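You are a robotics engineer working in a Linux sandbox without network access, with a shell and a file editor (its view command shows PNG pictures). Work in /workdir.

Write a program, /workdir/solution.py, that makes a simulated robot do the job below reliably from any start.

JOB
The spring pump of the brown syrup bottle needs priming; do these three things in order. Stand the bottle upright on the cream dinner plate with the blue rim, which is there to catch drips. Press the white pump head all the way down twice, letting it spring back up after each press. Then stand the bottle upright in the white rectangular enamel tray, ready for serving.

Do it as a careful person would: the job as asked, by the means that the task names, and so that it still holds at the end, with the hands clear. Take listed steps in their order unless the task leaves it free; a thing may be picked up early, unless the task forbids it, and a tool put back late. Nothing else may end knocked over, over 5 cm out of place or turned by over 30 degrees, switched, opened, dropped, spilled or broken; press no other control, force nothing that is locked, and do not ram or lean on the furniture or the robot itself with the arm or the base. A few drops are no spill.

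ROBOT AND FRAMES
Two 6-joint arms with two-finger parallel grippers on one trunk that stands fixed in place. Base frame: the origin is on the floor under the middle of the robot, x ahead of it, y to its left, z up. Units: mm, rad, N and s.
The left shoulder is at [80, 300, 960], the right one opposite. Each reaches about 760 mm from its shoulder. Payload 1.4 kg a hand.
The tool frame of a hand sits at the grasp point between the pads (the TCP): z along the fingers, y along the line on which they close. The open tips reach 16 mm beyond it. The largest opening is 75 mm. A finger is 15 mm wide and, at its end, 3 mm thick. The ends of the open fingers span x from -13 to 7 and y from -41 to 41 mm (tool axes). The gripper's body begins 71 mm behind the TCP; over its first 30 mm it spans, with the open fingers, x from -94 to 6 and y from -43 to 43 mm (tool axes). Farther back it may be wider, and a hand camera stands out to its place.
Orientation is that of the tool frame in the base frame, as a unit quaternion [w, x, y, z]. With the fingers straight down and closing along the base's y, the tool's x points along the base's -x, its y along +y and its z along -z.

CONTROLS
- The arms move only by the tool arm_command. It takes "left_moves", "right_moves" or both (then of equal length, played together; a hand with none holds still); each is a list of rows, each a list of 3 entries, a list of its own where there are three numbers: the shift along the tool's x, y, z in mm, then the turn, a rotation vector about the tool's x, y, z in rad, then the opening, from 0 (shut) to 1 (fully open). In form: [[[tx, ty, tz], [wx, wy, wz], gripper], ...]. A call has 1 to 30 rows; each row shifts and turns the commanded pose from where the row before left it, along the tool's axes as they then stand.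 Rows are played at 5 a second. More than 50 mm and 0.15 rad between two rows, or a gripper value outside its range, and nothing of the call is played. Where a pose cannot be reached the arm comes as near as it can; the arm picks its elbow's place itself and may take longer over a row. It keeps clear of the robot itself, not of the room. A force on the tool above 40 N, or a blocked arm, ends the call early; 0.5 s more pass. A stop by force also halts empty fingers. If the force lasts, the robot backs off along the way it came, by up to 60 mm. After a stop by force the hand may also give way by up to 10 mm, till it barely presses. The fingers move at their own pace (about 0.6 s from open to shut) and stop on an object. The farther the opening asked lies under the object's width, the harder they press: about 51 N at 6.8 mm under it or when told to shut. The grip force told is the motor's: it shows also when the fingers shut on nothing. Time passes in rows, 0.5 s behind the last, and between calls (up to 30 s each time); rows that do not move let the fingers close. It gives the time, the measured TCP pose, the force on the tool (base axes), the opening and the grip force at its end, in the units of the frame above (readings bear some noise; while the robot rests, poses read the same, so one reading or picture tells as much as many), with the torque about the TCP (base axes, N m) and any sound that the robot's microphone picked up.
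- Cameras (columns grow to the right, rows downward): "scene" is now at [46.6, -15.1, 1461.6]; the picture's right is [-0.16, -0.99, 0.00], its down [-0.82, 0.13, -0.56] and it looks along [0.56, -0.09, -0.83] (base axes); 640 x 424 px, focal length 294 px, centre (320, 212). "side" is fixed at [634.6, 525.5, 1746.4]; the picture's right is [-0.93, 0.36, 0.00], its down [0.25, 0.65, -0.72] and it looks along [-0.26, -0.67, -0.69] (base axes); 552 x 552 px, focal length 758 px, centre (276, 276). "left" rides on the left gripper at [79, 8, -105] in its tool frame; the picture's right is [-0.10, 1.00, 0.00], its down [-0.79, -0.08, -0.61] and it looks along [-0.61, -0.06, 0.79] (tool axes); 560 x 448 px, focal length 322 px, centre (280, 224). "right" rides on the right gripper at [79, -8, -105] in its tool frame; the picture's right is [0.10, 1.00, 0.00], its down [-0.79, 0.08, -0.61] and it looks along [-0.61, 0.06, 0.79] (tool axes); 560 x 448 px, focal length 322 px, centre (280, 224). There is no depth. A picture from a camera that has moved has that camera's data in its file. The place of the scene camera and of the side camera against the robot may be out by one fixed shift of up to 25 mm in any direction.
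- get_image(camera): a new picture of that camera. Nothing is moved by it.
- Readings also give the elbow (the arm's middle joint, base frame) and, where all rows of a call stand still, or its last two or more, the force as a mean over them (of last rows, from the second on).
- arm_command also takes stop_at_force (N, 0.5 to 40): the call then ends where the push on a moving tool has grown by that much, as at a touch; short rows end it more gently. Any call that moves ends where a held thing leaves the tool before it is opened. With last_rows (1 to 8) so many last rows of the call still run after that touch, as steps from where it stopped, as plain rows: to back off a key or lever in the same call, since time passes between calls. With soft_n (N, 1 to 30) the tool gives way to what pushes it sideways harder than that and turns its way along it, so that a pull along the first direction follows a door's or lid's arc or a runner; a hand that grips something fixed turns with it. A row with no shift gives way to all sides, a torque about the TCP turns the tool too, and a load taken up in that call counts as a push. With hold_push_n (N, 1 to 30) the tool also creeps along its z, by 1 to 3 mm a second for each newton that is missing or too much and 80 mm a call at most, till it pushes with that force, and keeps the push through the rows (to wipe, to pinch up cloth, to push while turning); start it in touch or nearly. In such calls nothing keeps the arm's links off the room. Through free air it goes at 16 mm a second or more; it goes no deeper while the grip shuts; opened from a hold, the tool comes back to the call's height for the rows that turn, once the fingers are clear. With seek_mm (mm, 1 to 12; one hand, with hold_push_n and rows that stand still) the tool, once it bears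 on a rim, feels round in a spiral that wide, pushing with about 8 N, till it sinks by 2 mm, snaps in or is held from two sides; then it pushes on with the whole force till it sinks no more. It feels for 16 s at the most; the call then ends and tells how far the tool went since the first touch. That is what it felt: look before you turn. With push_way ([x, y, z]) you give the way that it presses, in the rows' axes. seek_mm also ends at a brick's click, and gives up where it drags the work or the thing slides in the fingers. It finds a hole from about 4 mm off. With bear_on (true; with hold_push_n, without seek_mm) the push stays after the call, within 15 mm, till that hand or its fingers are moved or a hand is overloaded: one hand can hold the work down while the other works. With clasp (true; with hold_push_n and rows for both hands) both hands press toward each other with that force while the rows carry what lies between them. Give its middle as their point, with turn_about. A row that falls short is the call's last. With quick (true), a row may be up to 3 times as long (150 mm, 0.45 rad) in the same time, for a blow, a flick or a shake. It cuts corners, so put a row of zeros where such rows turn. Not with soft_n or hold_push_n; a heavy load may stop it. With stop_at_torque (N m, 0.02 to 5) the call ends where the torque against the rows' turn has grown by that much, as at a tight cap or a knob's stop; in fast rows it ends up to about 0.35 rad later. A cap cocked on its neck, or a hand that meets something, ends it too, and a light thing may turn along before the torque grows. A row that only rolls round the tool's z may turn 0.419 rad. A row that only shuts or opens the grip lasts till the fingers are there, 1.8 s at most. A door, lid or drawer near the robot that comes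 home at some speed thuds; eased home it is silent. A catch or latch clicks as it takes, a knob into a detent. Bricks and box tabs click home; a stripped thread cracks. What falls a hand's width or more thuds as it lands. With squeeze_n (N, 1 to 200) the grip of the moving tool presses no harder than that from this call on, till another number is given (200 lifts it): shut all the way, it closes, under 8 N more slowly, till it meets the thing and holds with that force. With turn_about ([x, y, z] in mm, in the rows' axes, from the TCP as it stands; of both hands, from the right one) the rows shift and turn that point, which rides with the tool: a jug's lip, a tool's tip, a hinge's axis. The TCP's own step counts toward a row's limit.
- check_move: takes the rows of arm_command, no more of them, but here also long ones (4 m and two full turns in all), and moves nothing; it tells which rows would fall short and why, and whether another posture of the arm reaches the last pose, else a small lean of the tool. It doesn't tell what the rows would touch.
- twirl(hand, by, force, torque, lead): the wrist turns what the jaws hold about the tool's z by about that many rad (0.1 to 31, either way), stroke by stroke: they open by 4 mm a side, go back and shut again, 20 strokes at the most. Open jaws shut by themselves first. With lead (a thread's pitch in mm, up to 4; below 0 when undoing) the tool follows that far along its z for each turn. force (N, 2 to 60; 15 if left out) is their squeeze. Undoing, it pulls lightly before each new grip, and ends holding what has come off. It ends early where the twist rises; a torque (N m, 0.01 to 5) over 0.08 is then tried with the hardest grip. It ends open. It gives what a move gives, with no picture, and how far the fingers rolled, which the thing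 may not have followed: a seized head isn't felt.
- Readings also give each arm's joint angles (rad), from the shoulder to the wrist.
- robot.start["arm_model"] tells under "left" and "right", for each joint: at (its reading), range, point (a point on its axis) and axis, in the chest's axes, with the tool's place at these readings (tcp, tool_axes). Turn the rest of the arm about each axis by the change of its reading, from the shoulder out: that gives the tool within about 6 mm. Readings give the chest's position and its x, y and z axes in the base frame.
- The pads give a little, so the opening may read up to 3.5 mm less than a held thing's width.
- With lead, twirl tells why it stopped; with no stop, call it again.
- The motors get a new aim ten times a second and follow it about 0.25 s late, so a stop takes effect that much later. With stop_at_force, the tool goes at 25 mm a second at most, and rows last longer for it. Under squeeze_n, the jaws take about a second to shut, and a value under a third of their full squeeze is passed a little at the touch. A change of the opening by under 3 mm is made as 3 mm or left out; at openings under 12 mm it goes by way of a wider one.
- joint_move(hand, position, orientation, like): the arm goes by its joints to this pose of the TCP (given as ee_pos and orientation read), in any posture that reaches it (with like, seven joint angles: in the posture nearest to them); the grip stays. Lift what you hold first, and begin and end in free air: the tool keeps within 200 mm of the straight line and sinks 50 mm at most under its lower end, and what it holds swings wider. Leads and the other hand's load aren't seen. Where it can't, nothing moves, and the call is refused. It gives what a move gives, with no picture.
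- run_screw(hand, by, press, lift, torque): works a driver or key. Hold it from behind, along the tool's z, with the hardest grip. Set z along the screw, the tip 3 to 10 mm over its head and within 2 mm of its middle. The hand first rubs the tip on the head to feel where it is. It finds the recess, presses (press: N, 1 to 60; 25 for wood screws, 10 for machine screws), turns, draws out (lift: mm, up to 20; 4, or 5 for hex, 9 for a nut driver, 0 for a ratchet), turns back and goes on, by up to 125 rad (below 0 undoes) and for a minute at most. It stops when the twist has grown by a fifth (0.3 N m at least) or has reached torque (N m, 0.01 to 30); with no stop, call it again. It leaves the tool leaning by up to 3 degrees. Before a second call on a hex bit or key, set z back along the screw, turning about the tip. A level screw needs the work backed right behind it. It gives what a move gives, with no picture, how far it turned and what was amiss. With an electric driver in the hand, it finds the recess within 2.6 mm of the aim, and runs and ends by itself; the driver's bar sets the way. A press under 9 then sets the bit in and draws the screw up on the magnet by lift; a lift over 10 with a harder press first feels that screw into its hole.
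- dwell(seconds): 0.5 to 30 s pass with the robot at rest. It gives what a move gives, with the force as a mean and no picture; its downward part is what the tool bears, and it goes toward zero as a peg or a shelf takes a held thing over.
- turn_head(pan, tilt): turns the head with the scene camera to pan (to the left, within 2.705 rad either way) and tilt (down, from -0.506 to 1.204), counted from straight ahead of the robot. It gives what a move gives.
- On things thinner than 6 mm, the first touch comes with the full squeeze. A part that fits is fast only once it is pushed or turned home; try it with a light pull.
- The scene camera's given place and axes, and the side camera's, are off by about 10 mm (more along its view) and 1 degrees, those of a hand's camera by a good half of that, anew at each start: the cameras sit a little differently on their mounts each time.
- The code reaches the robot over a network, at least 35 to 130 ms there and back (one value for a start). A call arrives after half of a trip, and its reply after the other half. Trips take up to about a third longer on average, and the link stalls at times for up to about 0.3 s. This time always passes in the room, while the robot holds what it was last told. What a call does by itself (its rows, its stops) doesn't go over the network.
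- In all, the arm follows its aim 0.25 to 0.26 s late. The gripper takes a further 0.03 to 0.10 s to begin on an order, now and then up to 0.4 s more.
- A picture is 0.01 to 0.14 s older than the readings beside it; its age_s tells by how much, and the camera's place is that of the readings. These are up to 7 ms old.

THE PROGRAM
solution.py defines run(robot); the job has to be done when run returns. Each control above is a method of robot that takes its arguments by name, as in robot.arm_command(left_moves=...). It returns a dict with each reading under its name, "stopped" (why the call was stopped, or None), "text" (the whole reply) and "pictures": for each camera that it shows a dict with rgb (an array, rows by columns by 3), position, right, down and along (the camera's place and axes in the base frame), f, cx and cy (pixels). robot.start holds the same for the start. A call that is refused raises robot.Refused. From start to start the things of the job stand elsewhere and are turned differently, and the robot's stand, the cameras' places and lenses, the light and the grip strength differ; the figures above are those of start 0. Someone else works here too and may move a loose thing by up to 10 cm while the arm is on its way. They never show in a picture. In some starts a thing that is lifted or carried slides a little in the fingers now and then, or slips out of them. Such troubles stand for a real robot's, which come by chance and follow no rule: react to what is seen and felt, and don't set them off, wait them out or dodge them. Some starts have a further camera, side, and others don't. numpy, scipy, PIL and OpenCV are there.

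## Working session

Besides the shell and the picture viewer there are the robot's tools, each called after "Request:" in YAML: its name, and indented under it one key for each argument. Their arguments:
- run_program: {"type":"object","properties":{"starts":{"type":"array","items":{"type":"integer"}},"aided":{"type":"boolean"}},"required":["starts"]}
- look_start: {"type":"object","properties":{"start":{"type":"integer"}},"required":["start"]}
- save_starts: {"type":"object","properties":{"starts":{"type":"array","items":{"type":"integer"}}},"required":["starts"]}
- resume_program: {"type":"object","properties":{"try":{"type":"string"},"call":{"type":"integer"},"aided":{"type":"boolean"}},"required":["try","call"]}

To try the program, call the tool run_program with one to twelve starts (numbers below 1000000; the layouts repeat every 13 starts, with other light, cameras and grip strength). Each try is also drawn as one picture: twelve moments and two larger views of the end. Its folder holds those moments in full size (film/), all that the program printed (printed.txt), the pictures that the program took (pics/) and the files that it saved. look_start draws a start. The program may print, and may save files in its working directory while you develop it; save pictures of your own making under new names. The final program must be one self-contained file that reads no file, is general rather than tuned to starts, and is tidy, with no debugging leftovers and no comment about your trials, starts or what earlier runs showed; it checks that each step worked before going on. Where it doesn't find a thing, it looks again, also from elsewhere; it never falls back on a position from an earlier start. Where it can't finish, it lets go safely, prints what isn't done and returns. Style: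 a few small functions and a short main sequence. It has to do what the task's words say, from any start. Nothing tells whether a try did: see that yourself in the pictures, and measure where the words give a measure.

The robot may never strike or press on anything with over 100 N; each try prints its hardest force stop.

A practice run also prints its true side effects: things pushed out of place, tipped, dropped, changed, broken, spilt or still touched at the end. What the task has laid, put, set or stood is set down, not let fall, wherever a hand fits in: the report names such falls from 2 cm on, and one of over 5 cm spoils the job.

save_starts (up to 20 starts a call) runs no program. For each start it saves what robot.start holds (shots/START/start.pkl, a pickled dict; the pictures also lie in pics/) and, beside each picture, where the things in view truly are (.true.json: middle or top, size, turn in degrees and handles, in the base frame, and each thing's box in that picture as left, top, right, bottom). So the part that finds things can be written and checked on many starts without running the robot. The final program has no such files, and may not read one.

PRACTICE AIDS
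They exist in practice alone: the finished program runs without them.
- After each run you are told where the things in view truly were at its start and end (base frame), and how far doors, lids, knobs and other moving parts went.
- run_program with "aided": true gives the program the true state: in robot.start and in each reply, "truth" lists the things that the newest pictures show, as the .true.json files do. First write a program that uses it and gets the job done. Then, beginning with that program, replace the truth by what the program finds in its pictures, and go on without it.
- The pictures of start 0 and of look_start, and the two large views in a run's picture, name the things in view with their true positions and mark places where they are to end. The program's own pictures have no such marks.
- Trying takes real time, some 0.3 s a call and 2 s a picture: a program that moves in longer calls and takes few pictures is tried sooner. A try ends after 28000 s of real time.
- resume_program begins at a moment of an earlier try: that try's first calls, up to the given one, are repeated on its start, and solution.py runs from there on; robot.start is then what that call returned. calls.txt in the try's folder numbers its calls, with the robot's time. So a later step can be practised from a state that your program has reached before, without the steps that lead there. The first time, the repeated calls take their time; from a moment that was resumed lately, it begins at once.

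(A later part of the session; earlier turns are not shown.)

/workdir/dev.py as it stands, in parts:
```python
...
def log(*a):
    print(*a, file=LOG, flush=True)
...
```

Request:
run_program:
  starts: [6,7,8,9,10,11,12]
  aided: true

```text
start 6: the program ran to its end; ended at 120 s after 104 calls; force stops 0; side effects: none; picture: runs/017_start6/film.png
truly, at the start (base frame, mm): cocoa syrup bottle middle [632.0, -68.0, 977.0], turned -88.0 degrees; dirty plate middle [561.0, -295.0, 912.0], turned -92.0 degrees; syrup pump middle [609.0, -69.0, 1080.0], slid to -0.0 (shut 0.0, open 16.0); enamel tray middle [527.0, 213.0, 915.0], turned -103.0 degrees; top kitchen drawer middle [610.0, 473.0, 752.0], slid to 0.0 (shut 0.0, open 432.0); right window cupboard door middle [408.0, -404.0, 504.0], turned to 0.0 degrees (shut 0.0, open 88.0)
truly, at the end (base frame, mm): cocoa syrup bottle middle [632.0, -68.0, 977.0], turned -88.0 degrees; dirty plate middle [561.0, -295.0, 912.0], turned -92.0 degrees; syrup pump middle [609.0, -69.0, 1080.0], slid to -0.0 (shut 0.0, open 16.0); enamel tray middle [527.0, 213.0, 915.0], turned -103.0 degrees
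truly, parts that move: syrup pump slides from 0 (shut) to 16 (open) mm: -0 at the start, -0 to -0 on the way, -0 at the end; top kitchen drawer slides from 0 (shut) to 432 (open) mm: 0 at the start, 0 to 0 on the way, 0 at the end; right window cupboard door turns from 0 (shut) to 88 (open) degrees: 0 at the start, 0 to 0 on the way, 0 at the end
Setback: a pose is out of the right arm's reach.
Setback: a pose is out of the right arm's reach.
Setback: a pose is out of the right arm's reach.
Setback: a pose is out of the right arm's reach.
Setback: a pose is out of the right arm's reach.
Setback: a pose is out of the right arm's reach.
Setback: a pose is out of the right arm's reach.
Setback: a pose is out of the right arm's reach.
Setback: a pose is out of the right arm's reach.
Setback: a pose is out of the right arm's reach.
Setback: a pose is out of the right arm's reach.
Setback: a pose is out of the right arm's reach.
Not done: stand the bottle on the plate; press the pump twice; stand the bottle in the tray

start 7: the program ran to its end; ended at 230 s after 285 calls; force stops 0; side effects: none; picture: runs/017_start7/film.png
truly, at the start (base frame, mm): cocoa syrup bottle middle [463.0, -53.0, 977.0], turned 86.0 degrees; dirty plate middle [581.0, -341.0, 912.0], turned -166.0 degrees; syrup pump middle [486.0, -55.0, 1080.0], slid to -0.0 (shut 0.0, open 16.0); enamel tray middle [516.0, 361.0, 915.0], turned -119.0 degrees; right window cupboard door middle [408.0, -304.0, 504.0], turned to 0.0 degrees (shut 0.0, open 88.0); top kitchen drawer middle [610.0, 573.0, 752.0], slid to 0.0 (shut 0.0, open 432.0); left window cupboard door middle [408.0, 139.0, 503.0], turned to 0.0 degrees (shut 0.0, open 100.0)
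truly, at the end (base frame, mm): cocoa syrup bottle middle [510.0, 361.0, 981.0], turned 134.0 degrees; dirty plate middle [581.0, -341.0, 912.0], turned -167.0 degrees; syrup pump middle [526.0, 377.0, 1084.0], slid to -0.0 (shut 0.0, open 16.0); enamel tray middle [516.0, 361.0, 915.0], turned -119.0 degrees
truly, parts that move: syrup pump slides from 0 (shut) to 16 (open) mm: -0 at the start, -0 to 16 on the way, -0 at the end; right window cupboard door turns from 0 (shut) to 88 (open) degrees: 0 at the start, 0 to 0 on the way, 0 at the end; top kitchen drawer slides from 0 (shut) to 432 (open) mm: 0 at the start, 0 to 0 on the way, 0 at the end; left window cupboard door turns from 0 (shut) to 100 (open) degrees: 0 at the start, 0 to 0 on the way, 0 at the end
The bottle is primed and stands in the tray.

start 8: the program ran to its end; ended at 267 s after 280 calls; force stops 0; side effects: none; picture: runs/017_start8/film.png
truly, at the start (base frame, mm): cocoa syrup bottle middle [413.0, -80.0, 977.0], turned -163.0 degrees; dirty plate middle [431.0, -315.0, 912.0], turned 98.0 degrees; syrup pump middle [406.0, -58.0, 1080.0], slid to -0.0 (shut 0.0, open 16.0); enamel tray middle [459.0, 268.0, 915.0], turned 115.0 degrees; white tub middle [672.0, 110.0, 925.0], turned -90.0 degrees
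truly, at the end (base frame, mm): cocoa syrup bottle middle [389.0, -159.0, 977.0], turned -168.0 degrees; dirty plate middle [431.0, -315.0, 912.0], turned 98.0 degrees; syrup pump middle [385.0, -136.0, 1080.0], slid to -0.0 (shut 0.0, open 16.0); enamel tray middle [459.0, 268.0, 915.0], turned 115.0 degrees
truly, parts that move: syrup pump slides from 0 (shut) to 16 (open) mm: -0 at the start, -0 to -0 on the way, -0 at the end
Setback: the bottle may have been moved.
Setback: the bottle may have been moved.
Setback: the bottle may have been moved.
Setback: a pose is out of the right arm's reach.
Setback: the bottle may have been moved.
Setback: the bottle may have been moved.
Setback: the bottle may have been moved.
Setback: the bottle may have been moved.
Setback: the hand's camera does not make out the bottle.
Setback: the bottle may have been moved.
Setback: a pose is out of the right arm's reach.
Setback: the bottle may have been moved.
Not done: stand the bottle on the plate; press the pump twice; stand the bottle in the tray

start 9: the program ran to its end; ended at 263 s after 334 calls; force stops 0; side effects: none; picture: runs/017_start9/film.png
truly, at the start (base frame, mm): cocoa syrup bottle middle [472.0, 55.0, 977.0], turned 19.0 degrees; dirty plate middle [467.0, -273.0, 912.0], turned -82.0 degrees; syrup pump middle [479.0, 33.0, 1080.0], slid to -0.0 (shut 0.0, open 16.0); enamel tray middle [502.0, 351.0, 915.0], turned -31.0 degrees; left window cupboard door middle [408.0, 189.0, 503.0], turned to 0.0 degrees (shut 0.0, open 100.0); right window cupboard door middle [408.0, -254.0, 504.0], turned to 0.0 degrees (shut 0.0, open 88.0)
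truly, at the end (base frame, mm): cocoa syrup bottle middle [500.0, 339.0, 981.0], turned 64.0 degrees; dirty plate middle [467.0, -273.0, 912.0], turned -82.0 degrees; syrup pump middle [520.0, 329.0, 1084.0], slid to -0.0 (shut 0.0, open 16.0); enamel tray middle [502.0, 351.0, 915.0], turned -31.0 degrees
truly, parts that move: syrup pump slides from 0 (shut) to 16 (open) mm: -0 at the start, -0 to 16 on the way, -0 at the end; left window cupboard door turns from 0 (shut) to 100 (open) degrees: 0 at the start, 0 to 0 on the way, 0 at the end; right window cupboard door turns from 0 (shut) to 88 (open) degrees: 0 at the start, 0 to 0 on the way, 0 at the end; top kitchen drawer slides from 0 (shut) to 432 (open) mm: 0 at the start, 0 to 0 on the way, 0 at the end
Setback: the bottle may have been moved.
Setback: the hand's camera does not make out the bottle.
Setback: the right arm was stopped (stopped (right hand): the arm was blocked (hand on something outside); the commanded pose is now the measured one).
The bottle is primed and stands in the tray.

start 10: the program ran to its end; ended at 245 s after 296 calls; force stops 0; side effects: none; picture: runs/017_start10/film.png
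truly, at the start (base frame, mm): cocoa syrup bottle middle [504.0, 22.0, 977.0], turned -137.0 degrees; dirty plate middle [542.0, -326.0, 912.0], turned -62.0 degrees; syrup pump middle [488.0, 39.0, 1080.0], slid to -0.0 (shut 0.0, open 16.0); enamel tray middle [572.0, 254.0, 915.0], turned 12.0 degrees; left window cupboard door middle [408.0, 239.0, 503.0], turned to 0.0 degrees (shut 0.0, open 100.0); right window cupboard door middle [408.0, -204.0, 504.0], turned to 0.0 degrees (shut 0.0, open 88.0)
truly, at the end (base frame, mm): cocoa syrup bottle middle [565.0, 249.0, 981.0], turned 165.0 degrees; dirty plate middle [542.0, -326.0, 912.0], turned -63.0 degrees; syrup pump middle [571.0, 272.0, 1084.0], slid to -0.0 (shut 0.0, open 16.0); enamel tray middle [572.0, 254.0, 915.0], turned 12.0 degrees
truly, parts that move: syrup pump slides from 0 (shut) to 16 (open) mm: -0 at the start, -0 to 16 on the way, -0 at the end; left window cupboard door turns from 0 (shut) to 100 (open) degrees: 0 at the start, 0 to 0 on the way, 0 at the end; right window cupboard door turns from 0 (shut) to 88 (open) degrees: 0 at the start, 0 to 0 on the way, 0 at the end
Setback: the right arm was stopped (stopped (right hand): the arm was blocked; the commanded pose is now the measured one).
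The bottle is primed and stands in the tray.

start 11: the program ran to its end; ended at 316 s after 393 calls; force stops 0; side effects: none; picture: runs/017_start11/film.png
truly, at the start (base frame, mm): cocoa syrup bottle middle [541.0, -45.0, 977.0], turned 65.0 degrees; dirty plate middle [689.0, -293.0, 912.0], turned 30.0 degrees; syrup pump middle [562.0, -55.0, 1080.0], slid to -0.0 (shut 0.0, open 16.0); enamel tray middle [592.0, 277.0, 915.0], turned 9.0 degrees; right window cupboard door middle [508.0, -304.0, 504.0], turned to 0.0 degrees (shut 0.0, open 88.0)
truly, at the end (base frame, mm): cocoa syrup bottle middle [587.0, 274.0, 981.0], turned 104.0 degrees; dirty plate middle [689.0, -293.0, 912.0], turned 30.0 degrees; syrup pump middle [609.0, 279.0, 1084.0], slid to -0.0 (shut 0.0, open 16.0); enamel tray middle [592.0, 277.0, 915.0], turned 9.0 degrees
truly, parts that move: syrup pump slides from 0 (shut) to 16 (open) mm: -0 at the start, -0 to 16 on the way, -0 at the end; right window cupboard door turns from 0 (shut) to 88 (open) degrees: 0 at the start, 0 to 0 on the way, 0 at the end; top kitchen drawer slides from 0 (shut) to 432 (open) mm: 0 at the start, 0 to 0 on the way, 0 at the end
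Setback: the hand's camera does not make out the bottle.
The bottle is primed and stands in the tray.

start 12: the program ran to its end; ended at 245 s after 320 calls; force stops 0; side effects: none; picture: runs/017_start12/film.png
truly, at the start (base frame, mm): cocoa syrup bottle middle [662.0, 89.0, 977.0], turned 22.0 degrees; dirty plate middle [434.0, -157.0, 912.0], turned -75.0 degrees; syrup pump middle [670.0, 68.0, 1080.0], slid to -0.0 (shut 0.0, open 16.0); enamel tray middle [473.0, 210.0, 915.0], turned -72.0 degrees; dirty mug middle [771.0, -230.0, 948.0], turned 180.0 degrees; kitchen roll middle [830.0, -390.0, 1015.0], turned -90.0 degrees; tin of board oil middle [810.0, -50.0, 911.0], turned -90.0 degrees
truly, at the end (base frame, mm): cocoa syrup bottle middle [462.0, 213.0, 981.0], turned 41.0 degrees; dirty plate middle [434.0, -157.0, 912.0], turned -75.0 degrees; syrup pump middle [477.0, 196.0, 1084.0], slid to -0.0 (shut 0.0, open 16.0); enamel tray middle [473.0, 210.0, 915.0], turned -72.0 degrees
truly, parts that move: syrup pump slides from 0 (shut) to 16 (open) mm: -0 at the start, -0 to 16 on the way, -0 at the end
Setback: the right arm was stopped (stopped (right hand): the arm was blocked (hand on something outside); the commanded pose is now the measured one).
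Setback: the right arm was stopped (stopped (right hand): the arm was blocked (hand on something outside); the commanded pose is now the measured one).
The bottle is primed and stands in the tray.
```

```bash
cd /workdir; grep -vE "dish|bottle \[|mount" runs/017_start6/log.txt | cut -c1-150 | head -42; echo; grep -E "plan|SETB|offset" runs/017_start6/log.txt | cut -c1-100 | sed -n 8,40p
```

```text
    1 l t 1.2 p [ 330.  300. 1310.] az 0 pi 10 err [-3.3 -0.5 11.9] load 0.0 w 75.0   | true [632.0, -68.0, 977.0] tilt 0 yaw -88.0 pump -0.0
    2 r t 2.4 p [ 330. -300. 1310.] az 0 pi 10 err [-3.8  2.  12.1] load 0.0 w 75.0   | true [632.0, -68.0, 977.0] tilt 0 yaw -88.0 pump -0.0
SURVEY 4 foot [634.2 -50.9 900. ] spout -178 plate [ 562.1 -274.3  905. ] tray [524.6 224.1 907. ] rel plate [ 72.1 223.4] rel tray [ 109.6 -275. ]
   true rel plate [ 71. 227.] rel tray [ 105. -281.] | true [632.0, -68.0, 977.0] tilt 0 yaw -88.0 pump -0.0
  plan cost 7.2 right [ 0. 70. 20.] [ 569.6 -287.3  905. ] 236 relays
SETBACK a pose is out of the right arm's reach
    6 r t 6.6 p [ 330.  -300.  1322.1] az 0 pi 10 err [ 1.2  1.1 -1. ] load 0.0 w 75.0   | true [632.0, -68.0, 977.0] tilt 0 yaw -88.0 pump -0.0
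    7 r t 8.0 p [ 330.  -300.  1322.1] az 0 pi 10 err [ 1.3  0.4 -0.8] load 0.0 w 56.1   | true [632.0, -68.0, 977.0] tilt 0 yaw -88.0 pump -0.0
    8 r t 9.3 p [ 330.  -300.  1322.1] az 0 pi 10 err [ 1.2  0.4 -0.7] load 0.0 w 75.0   | true [632.0, -68.0, 977.0] tilt 0 yaw -88.0 pump -0.0
    9 r t 10.1 p [ 290.  -300.  1326.1] az 0 pi 10 err [ 4.1 -0.6 -1. ] load 0.0 w 75.0   | true [632.0, -68.0, 977.0] tilt 0 yaw -88.0 pump -0.0
    10 r t 10.9 p [ 250.  -300.  1330.1] az 0 pi 10 err [2.6 0.8 0. ] load 0.0 w 75.0   | true [632.0, -68.0, 977.0] tilt 0 yaw -88.0 pump -0.0
    11 r t 12.0 p [ 250.  -300.  1375.1] az 0 pi 10 err [0.3 0.2 0.5] load 0.0 w 75.0   | true [632.0, -68.0, 977.0] tilt 0 yaw -88.0 pump -0.0
    12 r t 13.2 p [ 330. -300. 1310.] az 0 pi 10 err [-0.4  0.   0.5] load 0.0 w 75.0   | true [632.0, -68.0, 977.0] tilt 0 yaw -88.0 pump -0.0
SURVEY 13 foot [634.5 -51.  900. ] spout -178 plate [ 561.9 -274.8  905. ] tray [524.7 224.1 907. ] rel plate [ 72.6 223.8] rel tray [ 109.8 -275.1]
   true rel plate [ 71. 227.] rel tray [ 105. -281.] | true [632.0, -68.0, 977.0] tilt 0 yaw -88.0 pump -0.0
  plan cost 7.2 right [ 0. 70. 20.] [ 569.4 -287.8  905. ] 235 relays
SETBACK a pose is out of the right arm's reach
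    15 r t 16.3 p [ 330.  -300.  1310.5] az 0 pi 10 err [-0.4  0.  -0.5] load 0.0 w 75.0   | true [632.0, -68.0, 977.0] tilt 0 yaw -88.0 pump -0.0
    16 r t 17.6 p [ 330.  -300.  1310.5] az 0 pi 10 err [0.  0.5 0. ] load 0.0 w 56.1   | true [632.0, -68.0, 977.0] tilt 0 yaw -88.0 pump -0.0
    17 r t 19.0 p [ 330.  -300.  1310.5] az 0 pi 10 err [0.  0.5 0. ] load 0.0 w 75.0   | true [632.0, -68.0, 977.0] tilt 0 yaw -88.0 pump -0.0
    18 r t 19.8 p [ 290.  -300.  1314.5] az 0 pi 10 err [ 3.   0.  -1.7] load 0.0 w 75.0   | true [632.0, -68.0, 977.0] tilt 0 yaw -88.0 pump -0.0
    19 r t 20.6 p [ 250.  -300.  1318.5] az 0 pi 10 err [ 2.7  0.2 -0.7] load 0.0 w 75.0   | true [632.0, -68.0, 977.0] tilt 0 yaw -88.0 pump -0.0
    20 r t 21.6 p [ 250.  -300.  1363.5] az 0 pi 10 err [0.  0.2 0.7] load 0.0 w 75.0   | true [632.0, -68.0, 977.0] tilt 0 yaw -88.0 pump -0.0
    21 r t 22.8 p [ 330. -300. 1310.] az 0 pi 10 err [0.1 0.3 0.4] load 0.0 w 75.0   | true [632.0, -68.0, 977.0] tilt 0 yaw -88.0 pump -0.0
SURVEY 22 foot [634.6 -51.1 900. ] spout -178 plate [ 561.9 -274.8  905. ] tray [524.9 223.4 907. ] rel plate [ 72.7 223.7] rel tray [ 109.7 -274.5]
   true rel plate [ 71. 227.] rel tray [ 105. -281.] | true [632.0, -68.0, 977.0] tilt 0 yaw -88.0 pump -0.0
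  plan cost 7.2 right [ 0. 70. 20.] [ 569.4 -287.8  905. ] 238 relays
SETBACK a pose is out of the right arm's reach
    24 r t 26.0 p [ 330.  -300.  1310.4] az 0 pi 10 err [ 0.1  0.2 -0.2] load 0.0 w 75.0   | true [632.0, -68.0, 977.0] tilt 0 yaw -88.0 pump -0.0
    25 r t 27.3 p [ 330.  -300.  1310.4] az 0 pi 10 err [-0.2  0.5 -1.3] load 0.0 w 56.1   | true [632.0, -68.0, 977.0] tilt 0 yaw -88.0 pump -0.0
    26 r t 28.7 p [ 330.  -300.  1310.4] az 0 pi 10 err [-0.4  0.6 -1.3] load 0.0 w 75.0   | true [632.0, -68.0, 977.0] tilt 0 yaw -88.0 pump -0.0
    27 r t 29.5 p [ 290.  -300.  1314.4] az 0 pi 10 err [ 3.1 -0.1 -1. ] load 0.0 w 75.0   | true [632.0, -68.0, 977.0] tilt 0 yaw -88.0 pump -0.0
    28 r t 30.3 p [ 250.  -300.  1318.4] az 0 pi 10 err [ 3.   0.7 -0.6] load 0.0 w 75.0   | true [632.0, -68.0, 977.0] tilt 0 yaw -88.0 pump -0.0
    29 r t 31.4 p [ 250.  -300.  1363.4] az 0 pi 10 err [0.2 0.3 0.7] load 0.0 w 75.0   | true [632.0, -68.0, 977.0] tilt 0 yaw -88.0 pump -0.0
    30 r t 32.5 p [ 330. -300. 1310.] az 0 pi 10 err [-0.1 -0.1  0.8] load 0.0 w 75.0   | true [632.0, -68.0, 977.0] tilt 0 yaw -88.0 pump -0.0
SURVEY 31 foot [634.6 -51.1 900. ] spout -178 plate [ 561.9 -274.8  905. ] tray [524.7 224.  907. ] rel plate [ 72.7 223.7] rel tray [ 109.9 -275.1]
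   true rel plate [ 71. 227.] rel tray [ 105. -281.] | true [632.0, -68.0, 977.0] tilt 0 yaw -88.0 pump -0.0
  plan cost 7.2 right [ 0. 70. 20.] [ 569.4 -287.8  905. ] 239 relays
SETBACK a pose is out of the right arm's reach
    33 r t 35.7 p [ 330.  -300.  1310.8] az 0 pi 10 err [-0.3 -0.1 -1. ] load 0.0 w 75.0   | true [632.0, -68.0, 977.0] tilt 0 yaw -88.0 pump -0.0
    34 r t 37.1 p [ 330.  -300.  1310.8] az 0 pi 10 err [-0.1  0.2 -1.2] load 0.0 w 56.1   | true [632.0, -68.0, 977.0] tilt 0 yaw -88.0 pump -0.0
    35 r t 38.5 p [ 330.  -300.  1310.8] az 0 pi 10 err [ 0.   0.3 -1.2] load 0.0 w 75.0   | true [632.0, -68.0, 977.0] tilt 0 yaw -88.0 pump -0.0

SETBACK a pose is out of the right arm's reach
  plan cost 7.2 right [ 0. 70. 20.] [ 569.4 -287.8  905. ] 240 relays
SETBACK a pose is out of the right arm's reach
  plan cost 7.2 right [ 0. 70. 20.] [ 569.4 -287.8  905. ] 237 relays
SETBACK a pose is out of the right arm's reach
  plan cost 7.2 right [ 0. 70. 20.] [ 569.4 -287.8  905. ] 244 relays
SETBACK a pose is out of the right arm's reach
  plan cost 7.2 right [ 0. 70. 20.] [ 569.4 -287.8  905. ] 240 relays
SETBACK a pose is out of the right arm's reach
  plan cost 7.2 right [ 0. 70. 20.] [ 569.4 -287.8  905. ] 244 relays
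SETBACK a pose is out of the right arm's reach
  plan cost 7.2 right [ 0. 70. 20.] [ 569.4 -287.8  905. ] 243 relays
SETBACK a pose is out of the right arm's reach
  plan cost 7.2 right [ 0. 70. 20.] [ 569.4 -287.8  905. ] 252 relays
SETBACK a pose is out of the right arm's reach
  plan cost 7.2 right [ 0. 70. 20.] [ 569.4 -287.8  905. ] 246 relays
SETBACK a pose is out of the right arm's reach
```

```bash
cd /workdir && grep -E "plan|SETB|offset|confirm|held|SURVEY|true rel|MOVED" runs/017_start8/log.txt | cut -c1-130 | head -60
```

```text
SURVEY 4 foot [ 423.4 -103.3  900. ] spout 106 plate [ 438.1 -336.2  905. ] tray [468.  245.4 907. ] rel plate [-14.7 233. ] rel t
   true rel plate [-18. 235.] rel tray [ -46. -348.] | true [413.0, -80.0, 977.0] tilt 0 yaw -163.0 pump -0.0
  plan cost 1.8 right [14. 30.  5.] [ 435.5 -351.   905. ] 250 relays
  offset [-7.7 22.1  9.1]
  held [-25. -80.   0.] score 1.17
  confirm [-39.2 -52.9  14.6] [-39.2 -52.9]
SETBACK the bottle may have been moved
SURVEY 35 foot [ 399.9 -182.6  900. ] spout 104 plate [ 438.3 -334.2  905. ] tray [467.6 245.2 907. ] rel plate [-38.4 151.6] rel 
   true rel plate [-41. 155.] rel tray [ -69. -428.] | true [390.0, -160.0, 977.0] tilt 0 yaw -166.0 pump -0.0
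  plan cost 3.5 right [21. 30.  0.] [ 435.7 -349.   905. ] 267 relays
  offset [ -9.   17.2 -21. ]
  held [-125.   95.    0.] score 1.40
  confirm [-11.6  27.2  14.2] [27.6 80.1]
SETBACK the bottle may have been moved
SURVEY 62 foot [ 399.5 -183.7  900. ] spout 102 plate [ 438.3 -334.2  905. ] tray [467.6 245.3 907. ] rel plate [-38.8 150.5] rel 
   true rel plate [-41. 155.] rel tray [ -69. -428.] | true [390.0, -160.0, 977.0] tilt 0 yaw -166.0 pump -0.0
  plan cost 2.0 right [14. 45. 15.] [ 435.7 -349.   905. ] 267 relays
  offset [-12.7  15.5  -7.5]
  held [-125.   95.    0.] score 1.43
  confirm [-14.   27.3  13.3] [-2.4  0.1]
SETBACK the bottle may have been moved
SURVEY 90 foot [ 400.2 -182.5  900. ] spout 104 plate [ 438.3 -334.2  905. ] tray [467.8 245.3 907. ] rel plate [-38.1 151.7] rel 
   true rel plate [-41. 155.] rel tray [ -69. -428.] | true [390.0, -160.0, 977.0] tilt 0 yaw -166.0 pump -0.0
  plan cost 2.3 right [ 7. 15. 10.] [ 440.9 -349.   905. ] 270 relays
  offset [-15.1  25.2   3.7]
SETBACK a pose is out of the right arm's reach
SURVEY 101 foot [ 399.5 -184.   900. ] spout 102 plate [ 438.3 -334.2  905. ] tray [467.6 245.  907. ] rel plate [-38.8 150.2] rel
   true rel plate [-41. 155.] rel tray [ -69. -428.] | true [390.0, -160.0, 977.0] tilt 0 yaw -166.0 pump -0.0
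  plan cost 3.8 right [ 21.  60. -20.] [ 424.2 -339.3  905. ] 270 relays
  offset [-3.1 33.4 -1.7]
  held [-125.   95.    0.] score 1.43
  confirm [-14.1  26.5   8.6] [-0.1 -0.8]
SETBACK the bottle may have been moved
SURVEY 127 foot [ 400.1 -183.8  900. ] spout 102 plate [ 438.3 -334.2  905. ] tray [467.8 245.3 907. ] rel plate [-38.2 150.4] rel
   true rel plate [-41. 155.] rel tray [ -69. -428.] | true [390.0, -160.0, 977.0] tilt 0 yaw -166.0 pump -0.0
  plan cost 3.6 right [14. 45.  0.] [ 430.8 -347.2  905. ] 268 relays
  offset [-12.3  18.8  -8.4]
  held [-125.   95.    0.] score 1.44
  confirm [-12.9  30.1  14.7] [1.1 3.5]
SETBACK the bottle may have been moved
SURVEY 153 foot [ 400.  -183.1  900. ] spout 102 plate [ 438.3 -334.2  905. ] tray [467.8 245.3 907. ] rel plate [-38.3 151.1] rel
   true rel plate [-41. 155.] rel tray [ -69. -428.] | true [390.0, -160.0, 977.0] tilt 0 yaw -166.0 pump -0.0
  plan cost 3.8 right [14. 15.  0.] [ 435.7 -349.   905. ] 268 relays
  offset [-13.7  25.9   8.2]
  held [-125.   95.    0.] score 1.42
  confirm [-14.7  25.4  14.3] [-1.7 -4.6]
SETBACK the bottle may have been moved
SURVEY 179 foot [ 399.7 -183.8  900. ] spout 102 plate [ 438.3 -334.2  905. ] tray [467.7 245.3 907. ] rel plate [-38.6 150.4] rel
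   true rel plate [-41. 155.] rel tray [ -69. -428.] | true [390.0, -160.0, 977.0] tilt 0 yaw -166.0 pump -0.0
  plan cost 4.1 right [0. 0. 0.] [ 440.9 -349.   905. ] 269 relays
  offset [-16.5  26.3  -0.7]
  held [-125.   95.    0.] score 1.44
  confirm [-14.9  23.4  16.8] [-0.2 -2. ]
SETBACK the bottle may have been moved
SURVEY 205 foot [ 399.9 -183.5  900. ] spout 102 plate [ 438.3 -334.2  905. ] tray [467.8 245.3 907. ] rel plate [-38.4 150.7] rel
   true rel plate [-41. 155.] rel tray [ -69. -428.] | true [390.0, -160.0, 977.0] tilt 0 yaw -166.0 pump -0.0
  plan cost 5.3 right [ 14.  60. -20.] [ 424.2 -339.3  905. ] 268 relays
SETBACK the hand's camera does not make out the bottle
SURVEY 216 foot [ 399.8 -183.7  900. ] spout 102 plate [ 438.3 -334.2  905. ] tray [467.8 245.3 907. ] rel plate [-38.5 150.5] rel
   true rel plate [-41. 155.] rel tray [ -69. -428.] | true [390.0, -160.0, 977.0] tilt 0 yaw -166.0 pump -0.0
```

```bash
cd /workdir && cat > lg.sh <<'E'
#!/bin/bash
# compact log: lg.sh run pattern before after
grep -vE "dish|bottle \[|mount" runs/$1/log.txt | grep -E -B${3:-8} -A${4:-0} "$2" | sed -E 's/ t [0-9.]+ p/ /; s/true //; s/stopped \(.*measured one/STOP/; s/\.0([],])/\1/g; s/\(first [0-9.]+\)//' | tr -s ' ' | cut -c1-170
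E
chmod +x lg.sh; for s in 9 10 11 12; do echo "=== $s"; grep -E "plan cost|STROKES|SETB|hover|down|MOVED|held|true rel" runs/017_start$s/log.txt | sed -E 's/\| true.*tilt/tilt/' | tr -s ' ' | cut -c1-90; done
```

```text
=== 9
 true rel plate [ 5. 328.] rel tray [ -30. -296.] tilt 0 yaw 19.0 pump -0.0
 plan cost 2.4 left [ 0. -40. -70.] [ 440.9 -262.3 905. ] 247 relays
 held [-10. 5. 0.] score 1.10
SETBACK the bottle may have been moved
 true rel plate [ 5. 328.] rel tray [ -30. -296.] tilt 0 yaw 19.0 pump -0.0
 plan cost 2.6 left [ 0. -55. -70.] [ 435.7 -262.3 905. ] 245 relays
 held [2.5 2.5 0. ] score 1.30
 hover spot [ 435.7 -262.3 905. ] rel plate [ 1. 21.] rel tray [ -34. -603.]
 held [ 2.5 10. 0. ] score 1.65
 hover spot [ 435.7 -262.3 905. ] rel plate [-1. 12.] rel tray [ -36. -612.]
 held [-2.5 2.5 0. ] score 1.69
 down spot [ 435.7 -262.3 905. ] rel plate [-1. 11.] rel tray [ -36. -613.]
 true rel plate [-1. 11.] rel tray [ -36. -613.] tilt 0 yaw 4.0 pump -0.0
 true rel plate [-1. 11.] rel tray [ -36. -613.] tilt 0 yaw 4.0 pump -0.0
 press plan cost 0.2 right [45. 25.]
 held [0. 0. 0.] score 1.81
 STROKES 1
SETBACK the hand's camera does not make out the bottle
 true rel plate [-2. 11.] rel tray [ -37. -613.] tilt 0 yaw 4.0 pump -0.0
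 press plan cost 0.4 right [45. 10.]
 held [ 2.5 -2.5 0. ] score 1.70
 STROKES 1
SETBACK the right arm was stopped (stopped (right hand): the arm was blocked (hand on some
 true rel plate [-2. 11.] rel tray [ -37. -613.] tilt 0 yaw 4.0 pump -0.0
 press plan cost 0.8 right [45. -5.]
 held [-2.5 0. 0. ] score 1.71
 STROKES 2
 true rel plate [-2. 11.] rel tray [ -37. -613.] tilt 0 yaw 4.0 pump -0.0
 true rel plate [-2. 11.] rel tray [ -37. -613.] tilt 0 yaw 4.0 pump -0.0
 plan cost 2.5 left [ 0. -70. -10.] [461.6 339.1 907. ] 236 relays
 held [5. 7.5 0. ] score 1.11
 hover spot [461.6 339.1 907. ] rel plate [ 15. 609.] rel tray [-20. -15.]
 held [-12.5 -5. 0. ] score 1.45
 hover spot [461.6 339.1 907. ] rel plate [ 28. 612.] rel tray [ -7. -12.]
 held [-2.5 -2.5 0. ] score 1.39
 down spot [461.6 339.1 907. ] rel plate [ 30. 613.] rel tray [ -5. -11.]
 true rel plate [ 33. 612.] rel tray [ -2. -12.] tilt 0 yaw 64.0 pump -0.0
=== 10
 true rel plate [-38. 348.] rel tray [ -68. -232.] tilt 0 yaw -137.0 pump -0.0
 plan cost 2.3 right [14. 55. 10.] [ 533.2 -333.5 905. ] 180 relays
 held [-2.5 2.5 0. ] score 1.06
 hover spot [ 533.2 -333.5 905. ] rel plate [-10. -14.] rel tray [ -40. -594.]
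 held [-7.5 2.5 0. ] score 1.44
 hover spot [ 533.2 -333.5 905. ] rel plate [ -3. -16.] rel tray [ -33. -596.]
 held [0. 0. 0.] score 1.49
 down spot [ 533.2 -333.5 905. ] rel plate [ -1. -16.] rel tray [ -31. -596.]
 true rel plate [ 3. -15.] rel tray [ -27. -595.] tilt 0 yaw 178.0 pump -0.0
 true rel plate [ 3. -15.] rel tray [ -27. -595.] tilt 0 yaw 178.0 pump -0.0
 press plan cost 0.9 right [45. 10.]
SETBACK the right arm was stopped (stopped (right hand): the arm was blocked; the commande
 true rel plate [ 3. -15.] rel tray [ -27. -595.] tilt 0 yaw 178.0 pump -0.0
 press plan cost 1.3 right [ 37. -30.]
 held [-12.5 -10. 0. ] score 1.22
 STROKES 1
 STROKES 2
 true rel plate [ 3. -15.] rel tray [ -27. -595.] tilt 0 yaw 178.0 pump -0.0
 true rel plate [ 3. -15.] rel tray [ -27. -595.] tilt 0 yaw 178.0 pump -0.0
 plan cost 5.9 right [14. 10. -5.] [ 525. -100. 900.] 193 relays
 held [-5. 2.5 0. ] score 1.10
 hover spot [ 525. -100. 900.] rel plate [-12. 222.] rel tray [ -42. -358.]
 held [-45. -2.5 0. ] score 0.81
 down spot [ 525. -100. 900.] rel plate [-12. 222.] rel tray [ -42. -358.]
 true rel plate [-11. 225.] rel tray [ -41. -355.] tilt 0 yaw 163.0 pump -0.0
 plan cost 2.4 left [ 7. -20. -20.] [571.3 275. 907. ] 135 relays
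 held [-20. 10. 0.] score 0.87
 hover spot [571.3 275. 907. ] rel plate [ 35. 590.] rel tray [ 5. 10.]
 held [15. 15. 0.] score 1.64
 hover spot [571.3 275. 907. ] rel plate [ 23. 575.] rel tray [-7. -5.]
 held [2.5 0. 0. ] score 1.62
 down spot [571.3 275. 907. ] rel plate [ 19. 576.] rel tray [-11. -4.]
 true rel plate [ 23. 575.] rel tray [-7. -5.] tilt 0 yaw 165.0 pump -0.0
=== 11
 true rel plate [-148. 248.] rel tray [ -51. -322.] tilt 0 yaw 65.0 pump -0.0
 plan cost 7.5 right [ 0. 40. 20.] [ 724.8 -304.4 905. ] 186 relays
 held [0. 0. 0.] score 1.50
 hover spot [ 724.8 -304.4 905. ] rel plate [-4. -2.] rel tray [ 93. -572.]
 held [ 0. -10. 0.] score 1.62
 hover spot [ 724.8 -304.4 905. ] rel plate [-3. 6.] rel tray [ 94. -564.]
 held [0. 0. 0.] score 1.72
 down spot [ 724.8 -304.4 905. ] rel plate [0. 6.] rel tray [ 97. -564.]
 true rel plate [1. 6.] rel tray [ 98. -564.] tilt 0 yaw 44.0 pump -0.0
 plan cost 5.3 right [ 7. 20. 20.] [ 722.9 -304.2 905. ] 204 relays
 held [-5. 2.5 0. ] score 1.77
 hover spot [ 722.9 -304.2 905. ] rel plate [-5. 8.] rel tray [ 92. -562.]
 held [7.5 0. 0. ] score 1.77
 hover spot [ 722.9 -304.2 905. ] rel plate [-13. 9.] rel tray [ 84. -561.]
 held [-7.5 2.5 0. ] score 1.84
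 hover spot [ 722.9 -304.2 905. ] rel plate [-10. 9.] rel tray [ 87. -561.]
 held [ 5. -2.5 0. ] score 1.81
 down spot [ 722.9 -304.2 905. ] rel plate [-13. 9.] rel tray [ 84. -561.]
 true rel plate [-11. 11.] rel tray [ 86. -559.] tilt 0 yaw 44.0 pump -0.0
 true rel plate [-11. 11.] rel tray [ 86. -559.] tilt 0 yaw 44.0 pump -0.0
 press plan cost 3.1 right [20. 25.]
 held [0. 0. 0.] score 1.96
 STROKES 1
 STROKES 1
SETBACK the hand's camera does not make out the bottle
 true rel plate [-11. 11.] rel tray [ 86. -559.] tilt 0 yaw 44.0 pump -0.0
 press plan cost 3.4 right [ 10. -35.]
 held [-22.5 7.5 0. ] score 1.44
 STROKES 2
 true rel plate [-11. 11.] rel tray [ 86. -559.] tilt 0 yaw 44.0 pump -0.0
 true rel plate [-11. 11.] rel tray [ 86. -559.] tilt 0 yaw 44.0 pump -0.0
 plan cost 4.1 right [14. 10. 40.] [576. -54.9 900. ] 205 relays
 held [-5. 2.5 0. ] score 1.79
 hover spot [576. -54.9 900. ] rel plate [-150. 260.] rel tray [ -53. -310.]
 held [-5. 12.5 0. ] score 1.98
 hover spot [576. -54.9 900. ] rel plate [-146. 248.] rel tray [ -49. -322.]
 held [-2.5 0. 0. ] score 1.95
 down spot [576. -54.9 900. ] rel plate [-154. 244.] rel tray [ -57. -326.]
 true rel plate [-153. 245.] rel tray [ -56. -325.] tilt 0 yaw 73.0 pump -0.0
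 plan cost 1.7 left [ 14. -50. -20.] [623. 277.9 907. ] 191 relays
 held [0. 0. 0.] score 1.65
 hover spot [623. 277.9 907. ] rel plate [-101. 578.] rel tray [-4. 8.]
 held [-5. 10. 0.] score 1.89
 hover spot [623. 277.9 907. ] rel plate [-98. 572.] rel tray [-1. 2.]
 held [5. 5. 0.] score 1.96
 hover spot [623. 277.9 907. ] rel plate [-99. 567.] rel tray [-2. -3.]
 held [-2.5 -2.5 0. ] score 1.90
 down spot [623. 277.9 907. ] rel plate [-104. 567.] rel tray [-7. -3.]
 true rel plate [-102. 567.] rel tray [-5. -3.] tilt 0 yaw 104.0 pump -0.0
=== 12
 true rel plate [228. 246.] rel tray [ 189. -121.] tilt 0 yaw 22.0 pump -0.0
 plan cost 1.9 left [ 7. -35. -60.] [ 432.4 -135.2 905. ] 237 relays
 held [0. 0. 0.] score 1.63
 hover spot [ 432.4 -135.2 905. ] rel plate [ 2. 10.] rel tray [ -37. -357.]
 held [ 2.5 -2.5 0. ] score 1.51
 down spot [ 432.4 -135.2 905. ] rel plate [-2. 14.] rel tray [ -41. -353.]
 true rel plate [-2. 13.] rel tray [ -41. -354.] tilt 0 yaw -4.0 pump -0.0
 true rel plate [-2. 13.] rel tray [ -41. -354.] tilt 0 yaw -4.0 pump -0.0
 press plan cost 0.3 right [45. 30.]
 held [0. 0. 0.] score 1.64
 STROKES 0
SETBACK the right arm was stopped (stopped (right hand): the arm was blocked (hand on some
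 true rel plate [-2. 13.] rel tray [ -41. -354.] tilt 0 yaw -4.0 pump -0.0
 press plan cost 0.6 right [45. 15.]
 held [0. 0. 0.] score 1.63
 STROKES 0
SETBACK the right arm was stopped (stopped (right hand): the arm was blocked (hand on some
 true rel plate [-2. 13.] rel tray [ -41. -354.] tilt 0 yaw -4.0 pump -0.0
 press plan cost 1.0 right [45. 0.]
 held [0. 0. 0.] score 1.53
 STROKES 1
 STROKES 2
 true rel plate [-2. 13.] rel tray [ -41. -354.] tilt 0 yaw -4.0 pump -0.0
 true rel plate [-2. 13.] rel tray [ -41. -354.] tilt 0 yaw -4.0 pump -0.0
 plan cost 1.5 left [ 14. -65. -20.] [465.2 225.1 907. ] 244 relays
 held [ 0. 10. 0.] score 1.09
 hover spot [465.2 225.1 907. ] rel plate [ 30. 364.] rel tray [-9. -3.]
 held [ 0. -7.5 0. ] score 1.58
 hover spot [465.2 225.1 907. ] rel plate [ 30. 371.] rel tray [-9. 4.]
 held [0. 2.5 0. ] score 1.52
 down spot [465.2 225.1 907. ] rel plate [ 26. 372.] rel tray [-13. 5.]
 true rel plate [ 28. 370.] rel tray [-11. 3.] tilt 0 yaw 41.0 pump -0.0
```

```bash
cd /workdir && echo 9; ./lg.sh 017_start9 "STROKES 1" 14 3 | sed -E 's/\| \[[^]]*\]//' | cut -c1-135; echo 10; ./lg.sh 017_start10 "press plan cost 0.9" 0 18 | sed -E 's/\| \[[^]]*\]//' | cut -c1-135
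```

```text
9
 128 r [ 469.8 -258.9 1080.2] az 25 pi 45 err [11.3 0.6 13.2] load -8.2 w 0.0  tilt 0 yaw 4.0 pump 5.5
 sight 129 [-14. 3.5 -46.4] jump [-1.7 0.1 -0.6] lean [-0. 4.5] sunk 5.2 sup 0.65  tilt 0 yaw 4.0 pump 5.5
 130 r [ 469.8 -258.9 1075.4] az 25 pi 45 err [11.7 0.5 14. ] load -10.4 w 0.0  tilt 0 yaw 4.0 pump 8.2
 sight 131 [-15.6 3.3 -42.8] jump [-1.2 -0.7 -0.3] lean [0.1 4.4] sunk 7.8 sup 0.61  tilt 0 yaw 4.0 pump 8.2
 132 r [ 469.8 -258.9 1071.4] az 25 pi 45 err [12.3 -0.5 13. ] load -12.6 w 0.0  tilt 0 yaw 4.0 pump 12.1
 sight 133 [-15.7 3.6 -39. ] jump [ 0.4 -0.4 -0.9] lean [0.2 4.8] sunk 11.5 sup 0.66  tilt 0 yaw 4.0 pump 12.0
 134 r [ 469.8 -258.9 1066.4] az 25 pi 45 err [12.3 0.1 12.2] load -14.8 w 0.0  tilt 0 yaw 4.0 pump 14.5
 sight 135 [-17.4 3.6 -35.4] jump [-1.3 0.4 -2.2] lean [0.2 4.9] sunk -5.9 sup 0.58  tilt 0 yaw 4.0 pump 14.5
 136 r [ 469.8 -258.9 1060.6] az 25 pi 45 err [12.8 0. 14.7] load -16.8 w 0.0  tilt 0 yaw 4.0 pump 16.0
 sight 137 [-19.1 3.4 -32.9] jump [-1.1 -0.3 -0.7] lean [0.6 5. ] sunk 24.4 sup 0.61  tilt 0 yaw 4.0 pump 16.0
 138 r [ 469.8 -258.9 1057.3] az 25 pi 45 err [13.2 0.5 14.9] load -19.1 w 0.0  tilt 0 yaw 4.0 pump 16.0
 sight 139 [-18.9 3.4 -33.2] jump [ 0.2 0.2 -2.8] lean [0.7 5.9] sunk 24.3 sup 0.50  tilt 0 yaw 4.0 pump 16.0
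 140 r [ 469.8 -258.9 1054.2] az 25 pi 45 err [14.1 -0.1 15. ] load -21.6 w 0.0  tilt 0 yaw 4.0 pump 16.0
 sight 141 [-19.5 3.8 -32.6] jump [-0.2 -0.3 -2.3] lean [0.5 6.4] sunk 24.3 sup 0.49  tilt 0 yaw 4.0 pump 16.0
 STROKES 1
 142 r [ 469.8 -258.9 1069.2] az 25 pi 45 err [13.2 0.1 5.9] load -17.3 w 0.0  tilt 0 yaw 4.0 pump 15.7
 143 r [ 469.8 -258.9 1075.1] az 25 pi 45 err [13.8 0.5 7.9] load -12.9 w 0.0  tilt 0 yaw 4.0 pump 10.7
 144 r [ 469.8 -258.9 1083. ] az 25 pi 45 err [11.9 0.7 7.7] load -8.6 w 0.0  tilt 1 yaw 4.0 pump 4.8
--
 sight 187 [ 0.1 -0.2 -42.5] jump [-0.5 -0.1 -0.6] lean [-0.1 2.3] sunk 14.3 sup 0.74  tilt 0 yaw 5.0 pump 15.3
 188 r [ 464.3 -259.8 1070.3] az 10 pi 45 err [-0.8 -1.5 11.1] load -15.6 w 0.0  tilt 0 yaw 5.0 pump 16.0
 sight 189 [ 3.3 -0.7 -41.9] jump [-0.1 0.4 -6.7] lean [0.7 4.8] sunk 4.0 sup 0.62  tilt 0 yaw 5.0 pump 16.0
 190 r [ 464.3 -259.8 1063.4] az 10 pi 45 err [ 1.9 -0.6 16.7] load -17.4 w 0.0  tilt 0 yaw 5.0 pump 16.0
 sight 191 [ 1.1 -0.6 -42. ] jump [-0.3 0.4 -1.2] lean [0.5 5.5] sunk 4.2 sup 0.63  tilt 0 yaw 5.0 pump 16.0
 192 r [ 464.3 -259.8 1062.1] az 10 pi 45 err [ 1.6 -0.8 17.3] load -20.1 w 0.0  tilt 0 yaw 5.0 pump 16.0
 sight 193 [ 0.8 -0.7 -42. ] jump [-0.2 -0.8 -0.6] lean [0.7 5.4] sunk 4.1 sup 0.65  tilt 0 yaw 5.0 pump 16.0
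 194 r [ 464.3 -259.8 1061.4] az 10 pi 45 err [ 1.9 -0.9 17.2] load -23.0 w 0.0  tilt 0 yaw 5.0 pump 16.0
 sight 195 [ 0.3 -0.7 -41.9] jump [-0.5 0.3 -0.8] lean [0.6 5.3] sunk 4.0 sup 0.62  tilt 0 yaw 5.0 pump 16.0
 196 r [ 464.3 -259.8 1060.6] az 10 pi 45 err [ 1.4 -0.9 17.4] load -25.8 w 0.0  tilt 0 yaw 5.0 pump 16.0
 sight 197 [ 0.5 -0.9 -41.9] jump [-0.5 0. -0.6] lean [0.8 5.6] sunk 4.1 sup 0.65  tilt 0 yaw 5.0 pump 16.0
 198 r [ 464.3 -259.8 1060. ] az 10 pi 45 err [ 0.9 -1.1 17.1] load -28.6 w 0.0  tilt 0 yaw 5.0 pump 16.0
 sight 199 [ 0.6 -0.8 -41.8] jump [-0.6 0.3 -0.5] lean [0.8 6. ] sunk 4.1 sup 0.64  tilt 0 yaw 5.0 pump 16.0
 200 r [ 464.3 -259.8 1059.1] az 10 pi 45 err [24.8 0.6 49.2] load -31.4 w 0.0 STOP  tilt 0 yaw 5.0 pump -0.0
 STROKES 1
SETBACK the right arm was STOP)
 201 r [ 489.1 -259.2 1108.3] az 10 pi 45 err [-0.9 -0.6 0.2] load 0.0 w 0.0  tilt 0 yaw 4.0 pump -0.0
 202 r [ 489.1 -259.2 1108.3] az 10 pi 45 err [-0.3 -0.4 1.3] load 0.0 w 56.5  tilt 0 yaw 4.0 pump -0.0
10
 press plan cost 0.9 right [45. 10.]
 76 r [ 356.9 -373.8 1159.9] az 10 pi 45 err [2.6 5.6 0.1] load 0.0 w 75.0  tilt 0 yaw 178.0 pump -0.0
 77 r [ 356.9 -373.8 1114.9] az 10 pi 45 err [1.6 4.4 6.6] load 0.0 w 74.8  tilt 0 yaw 178.0 pump -0.0
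 78 r [ 356.9 -373.8 1069.9] az 10 pi 45 err [1.8 4.1 8.1] load 0.0 w 74.8  tilt 0 yaw 178.0 pump -0.0
 sight 79 [188.9 -6.6 -26.2] jump [ -0.2 -2.6 -20.3] lean [-0.3 3.5] sunk -0.0 sup 0.73  tilt 0 yaw 178.0 pump -0.0
 offset [ 6.4 -10.7 -0.2]
 80 r [ 356.9 -373.8 1069.9] az 10 pi 45 err [2.2 2. 6.9] load 0.0 w 0.0  tilt 0 yaw 178.0 pump -0.0
 81 r [ 381.5 -371.6 1082.9] az 10 pi 45 err [-25.9 1.8 -5.7] load 0.0 w 0.0 STOP  tilt 0 yaw 178.0 pump -0.0
SETBACK the right arm was STOP)
 82 r [ 355.6 -369.8 1077.2] az 10 pi 45 err [-1.3 -0.2 -1.2] load 0.0 w 0.0  tilt 0 yaw 178.0 pump -0.0
 83 r [ 355.6 -369.8 1077.2] az 10 pi 45 err [-1.6 -0.6 -1. ] load 0.0 w 56.2  tilt 0 yaw 178.0 pump -0.0
 84 r [ 355.6 -369.8 1077.2] az 10 pi 45 err [-1.6 -0.5 -1. ] load 0.0 w 75.0  tilt 0 yaw 178.0 pump -0.0
 85 r [ 316.2 -376.7 1081.2] az 10 pi 45 err [ 3. -1. 2.] load 0.0 w 75.0  tilt 0 yaw 178.0 pump -0.0
 86 r [ 276.8 -383.7 1085.2] az 10 pi 45 err [ 2.3 -0.9 2. ] load 0.0 w 75.0  tilt 0 yaw 178.0 pump -0.0
 87 r [ 237.4 -390.6 1089.2] az 10 pi 45 err [ 0.7 -1.1 -3.5] load 0.0 w 75.0  tilt 0 yaw 178.0 pump -0.0
 88 r [ 237.4 -390.6 1134.2] az 10 pi 45 err [-0.3 -0.2 -2.6] load 0.0 w 75.0  tilt 0 yaw 178.0 pump -0.0
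 89 r [ 330. -300. 1310.] az 0 pi 10 err [ 1.2 -0.7 -5.2] load 0.0 w 75.0  tilt 0 yaw 178.0 pump -0.0
SURVEY 90 foot [ 539.7 -332.5 905. ] spout 88 plate [ 535.6 -317.2 905. ] tray [571.4 275.1 907. ] rel plate [ 4.1 -15.3] rel tray [ -3
 rel plate [ 3. -15.] rel tray [ -27. -595.] | true [545, -341, 982] tilt 0 yaw 178.0 pump -0.0
```

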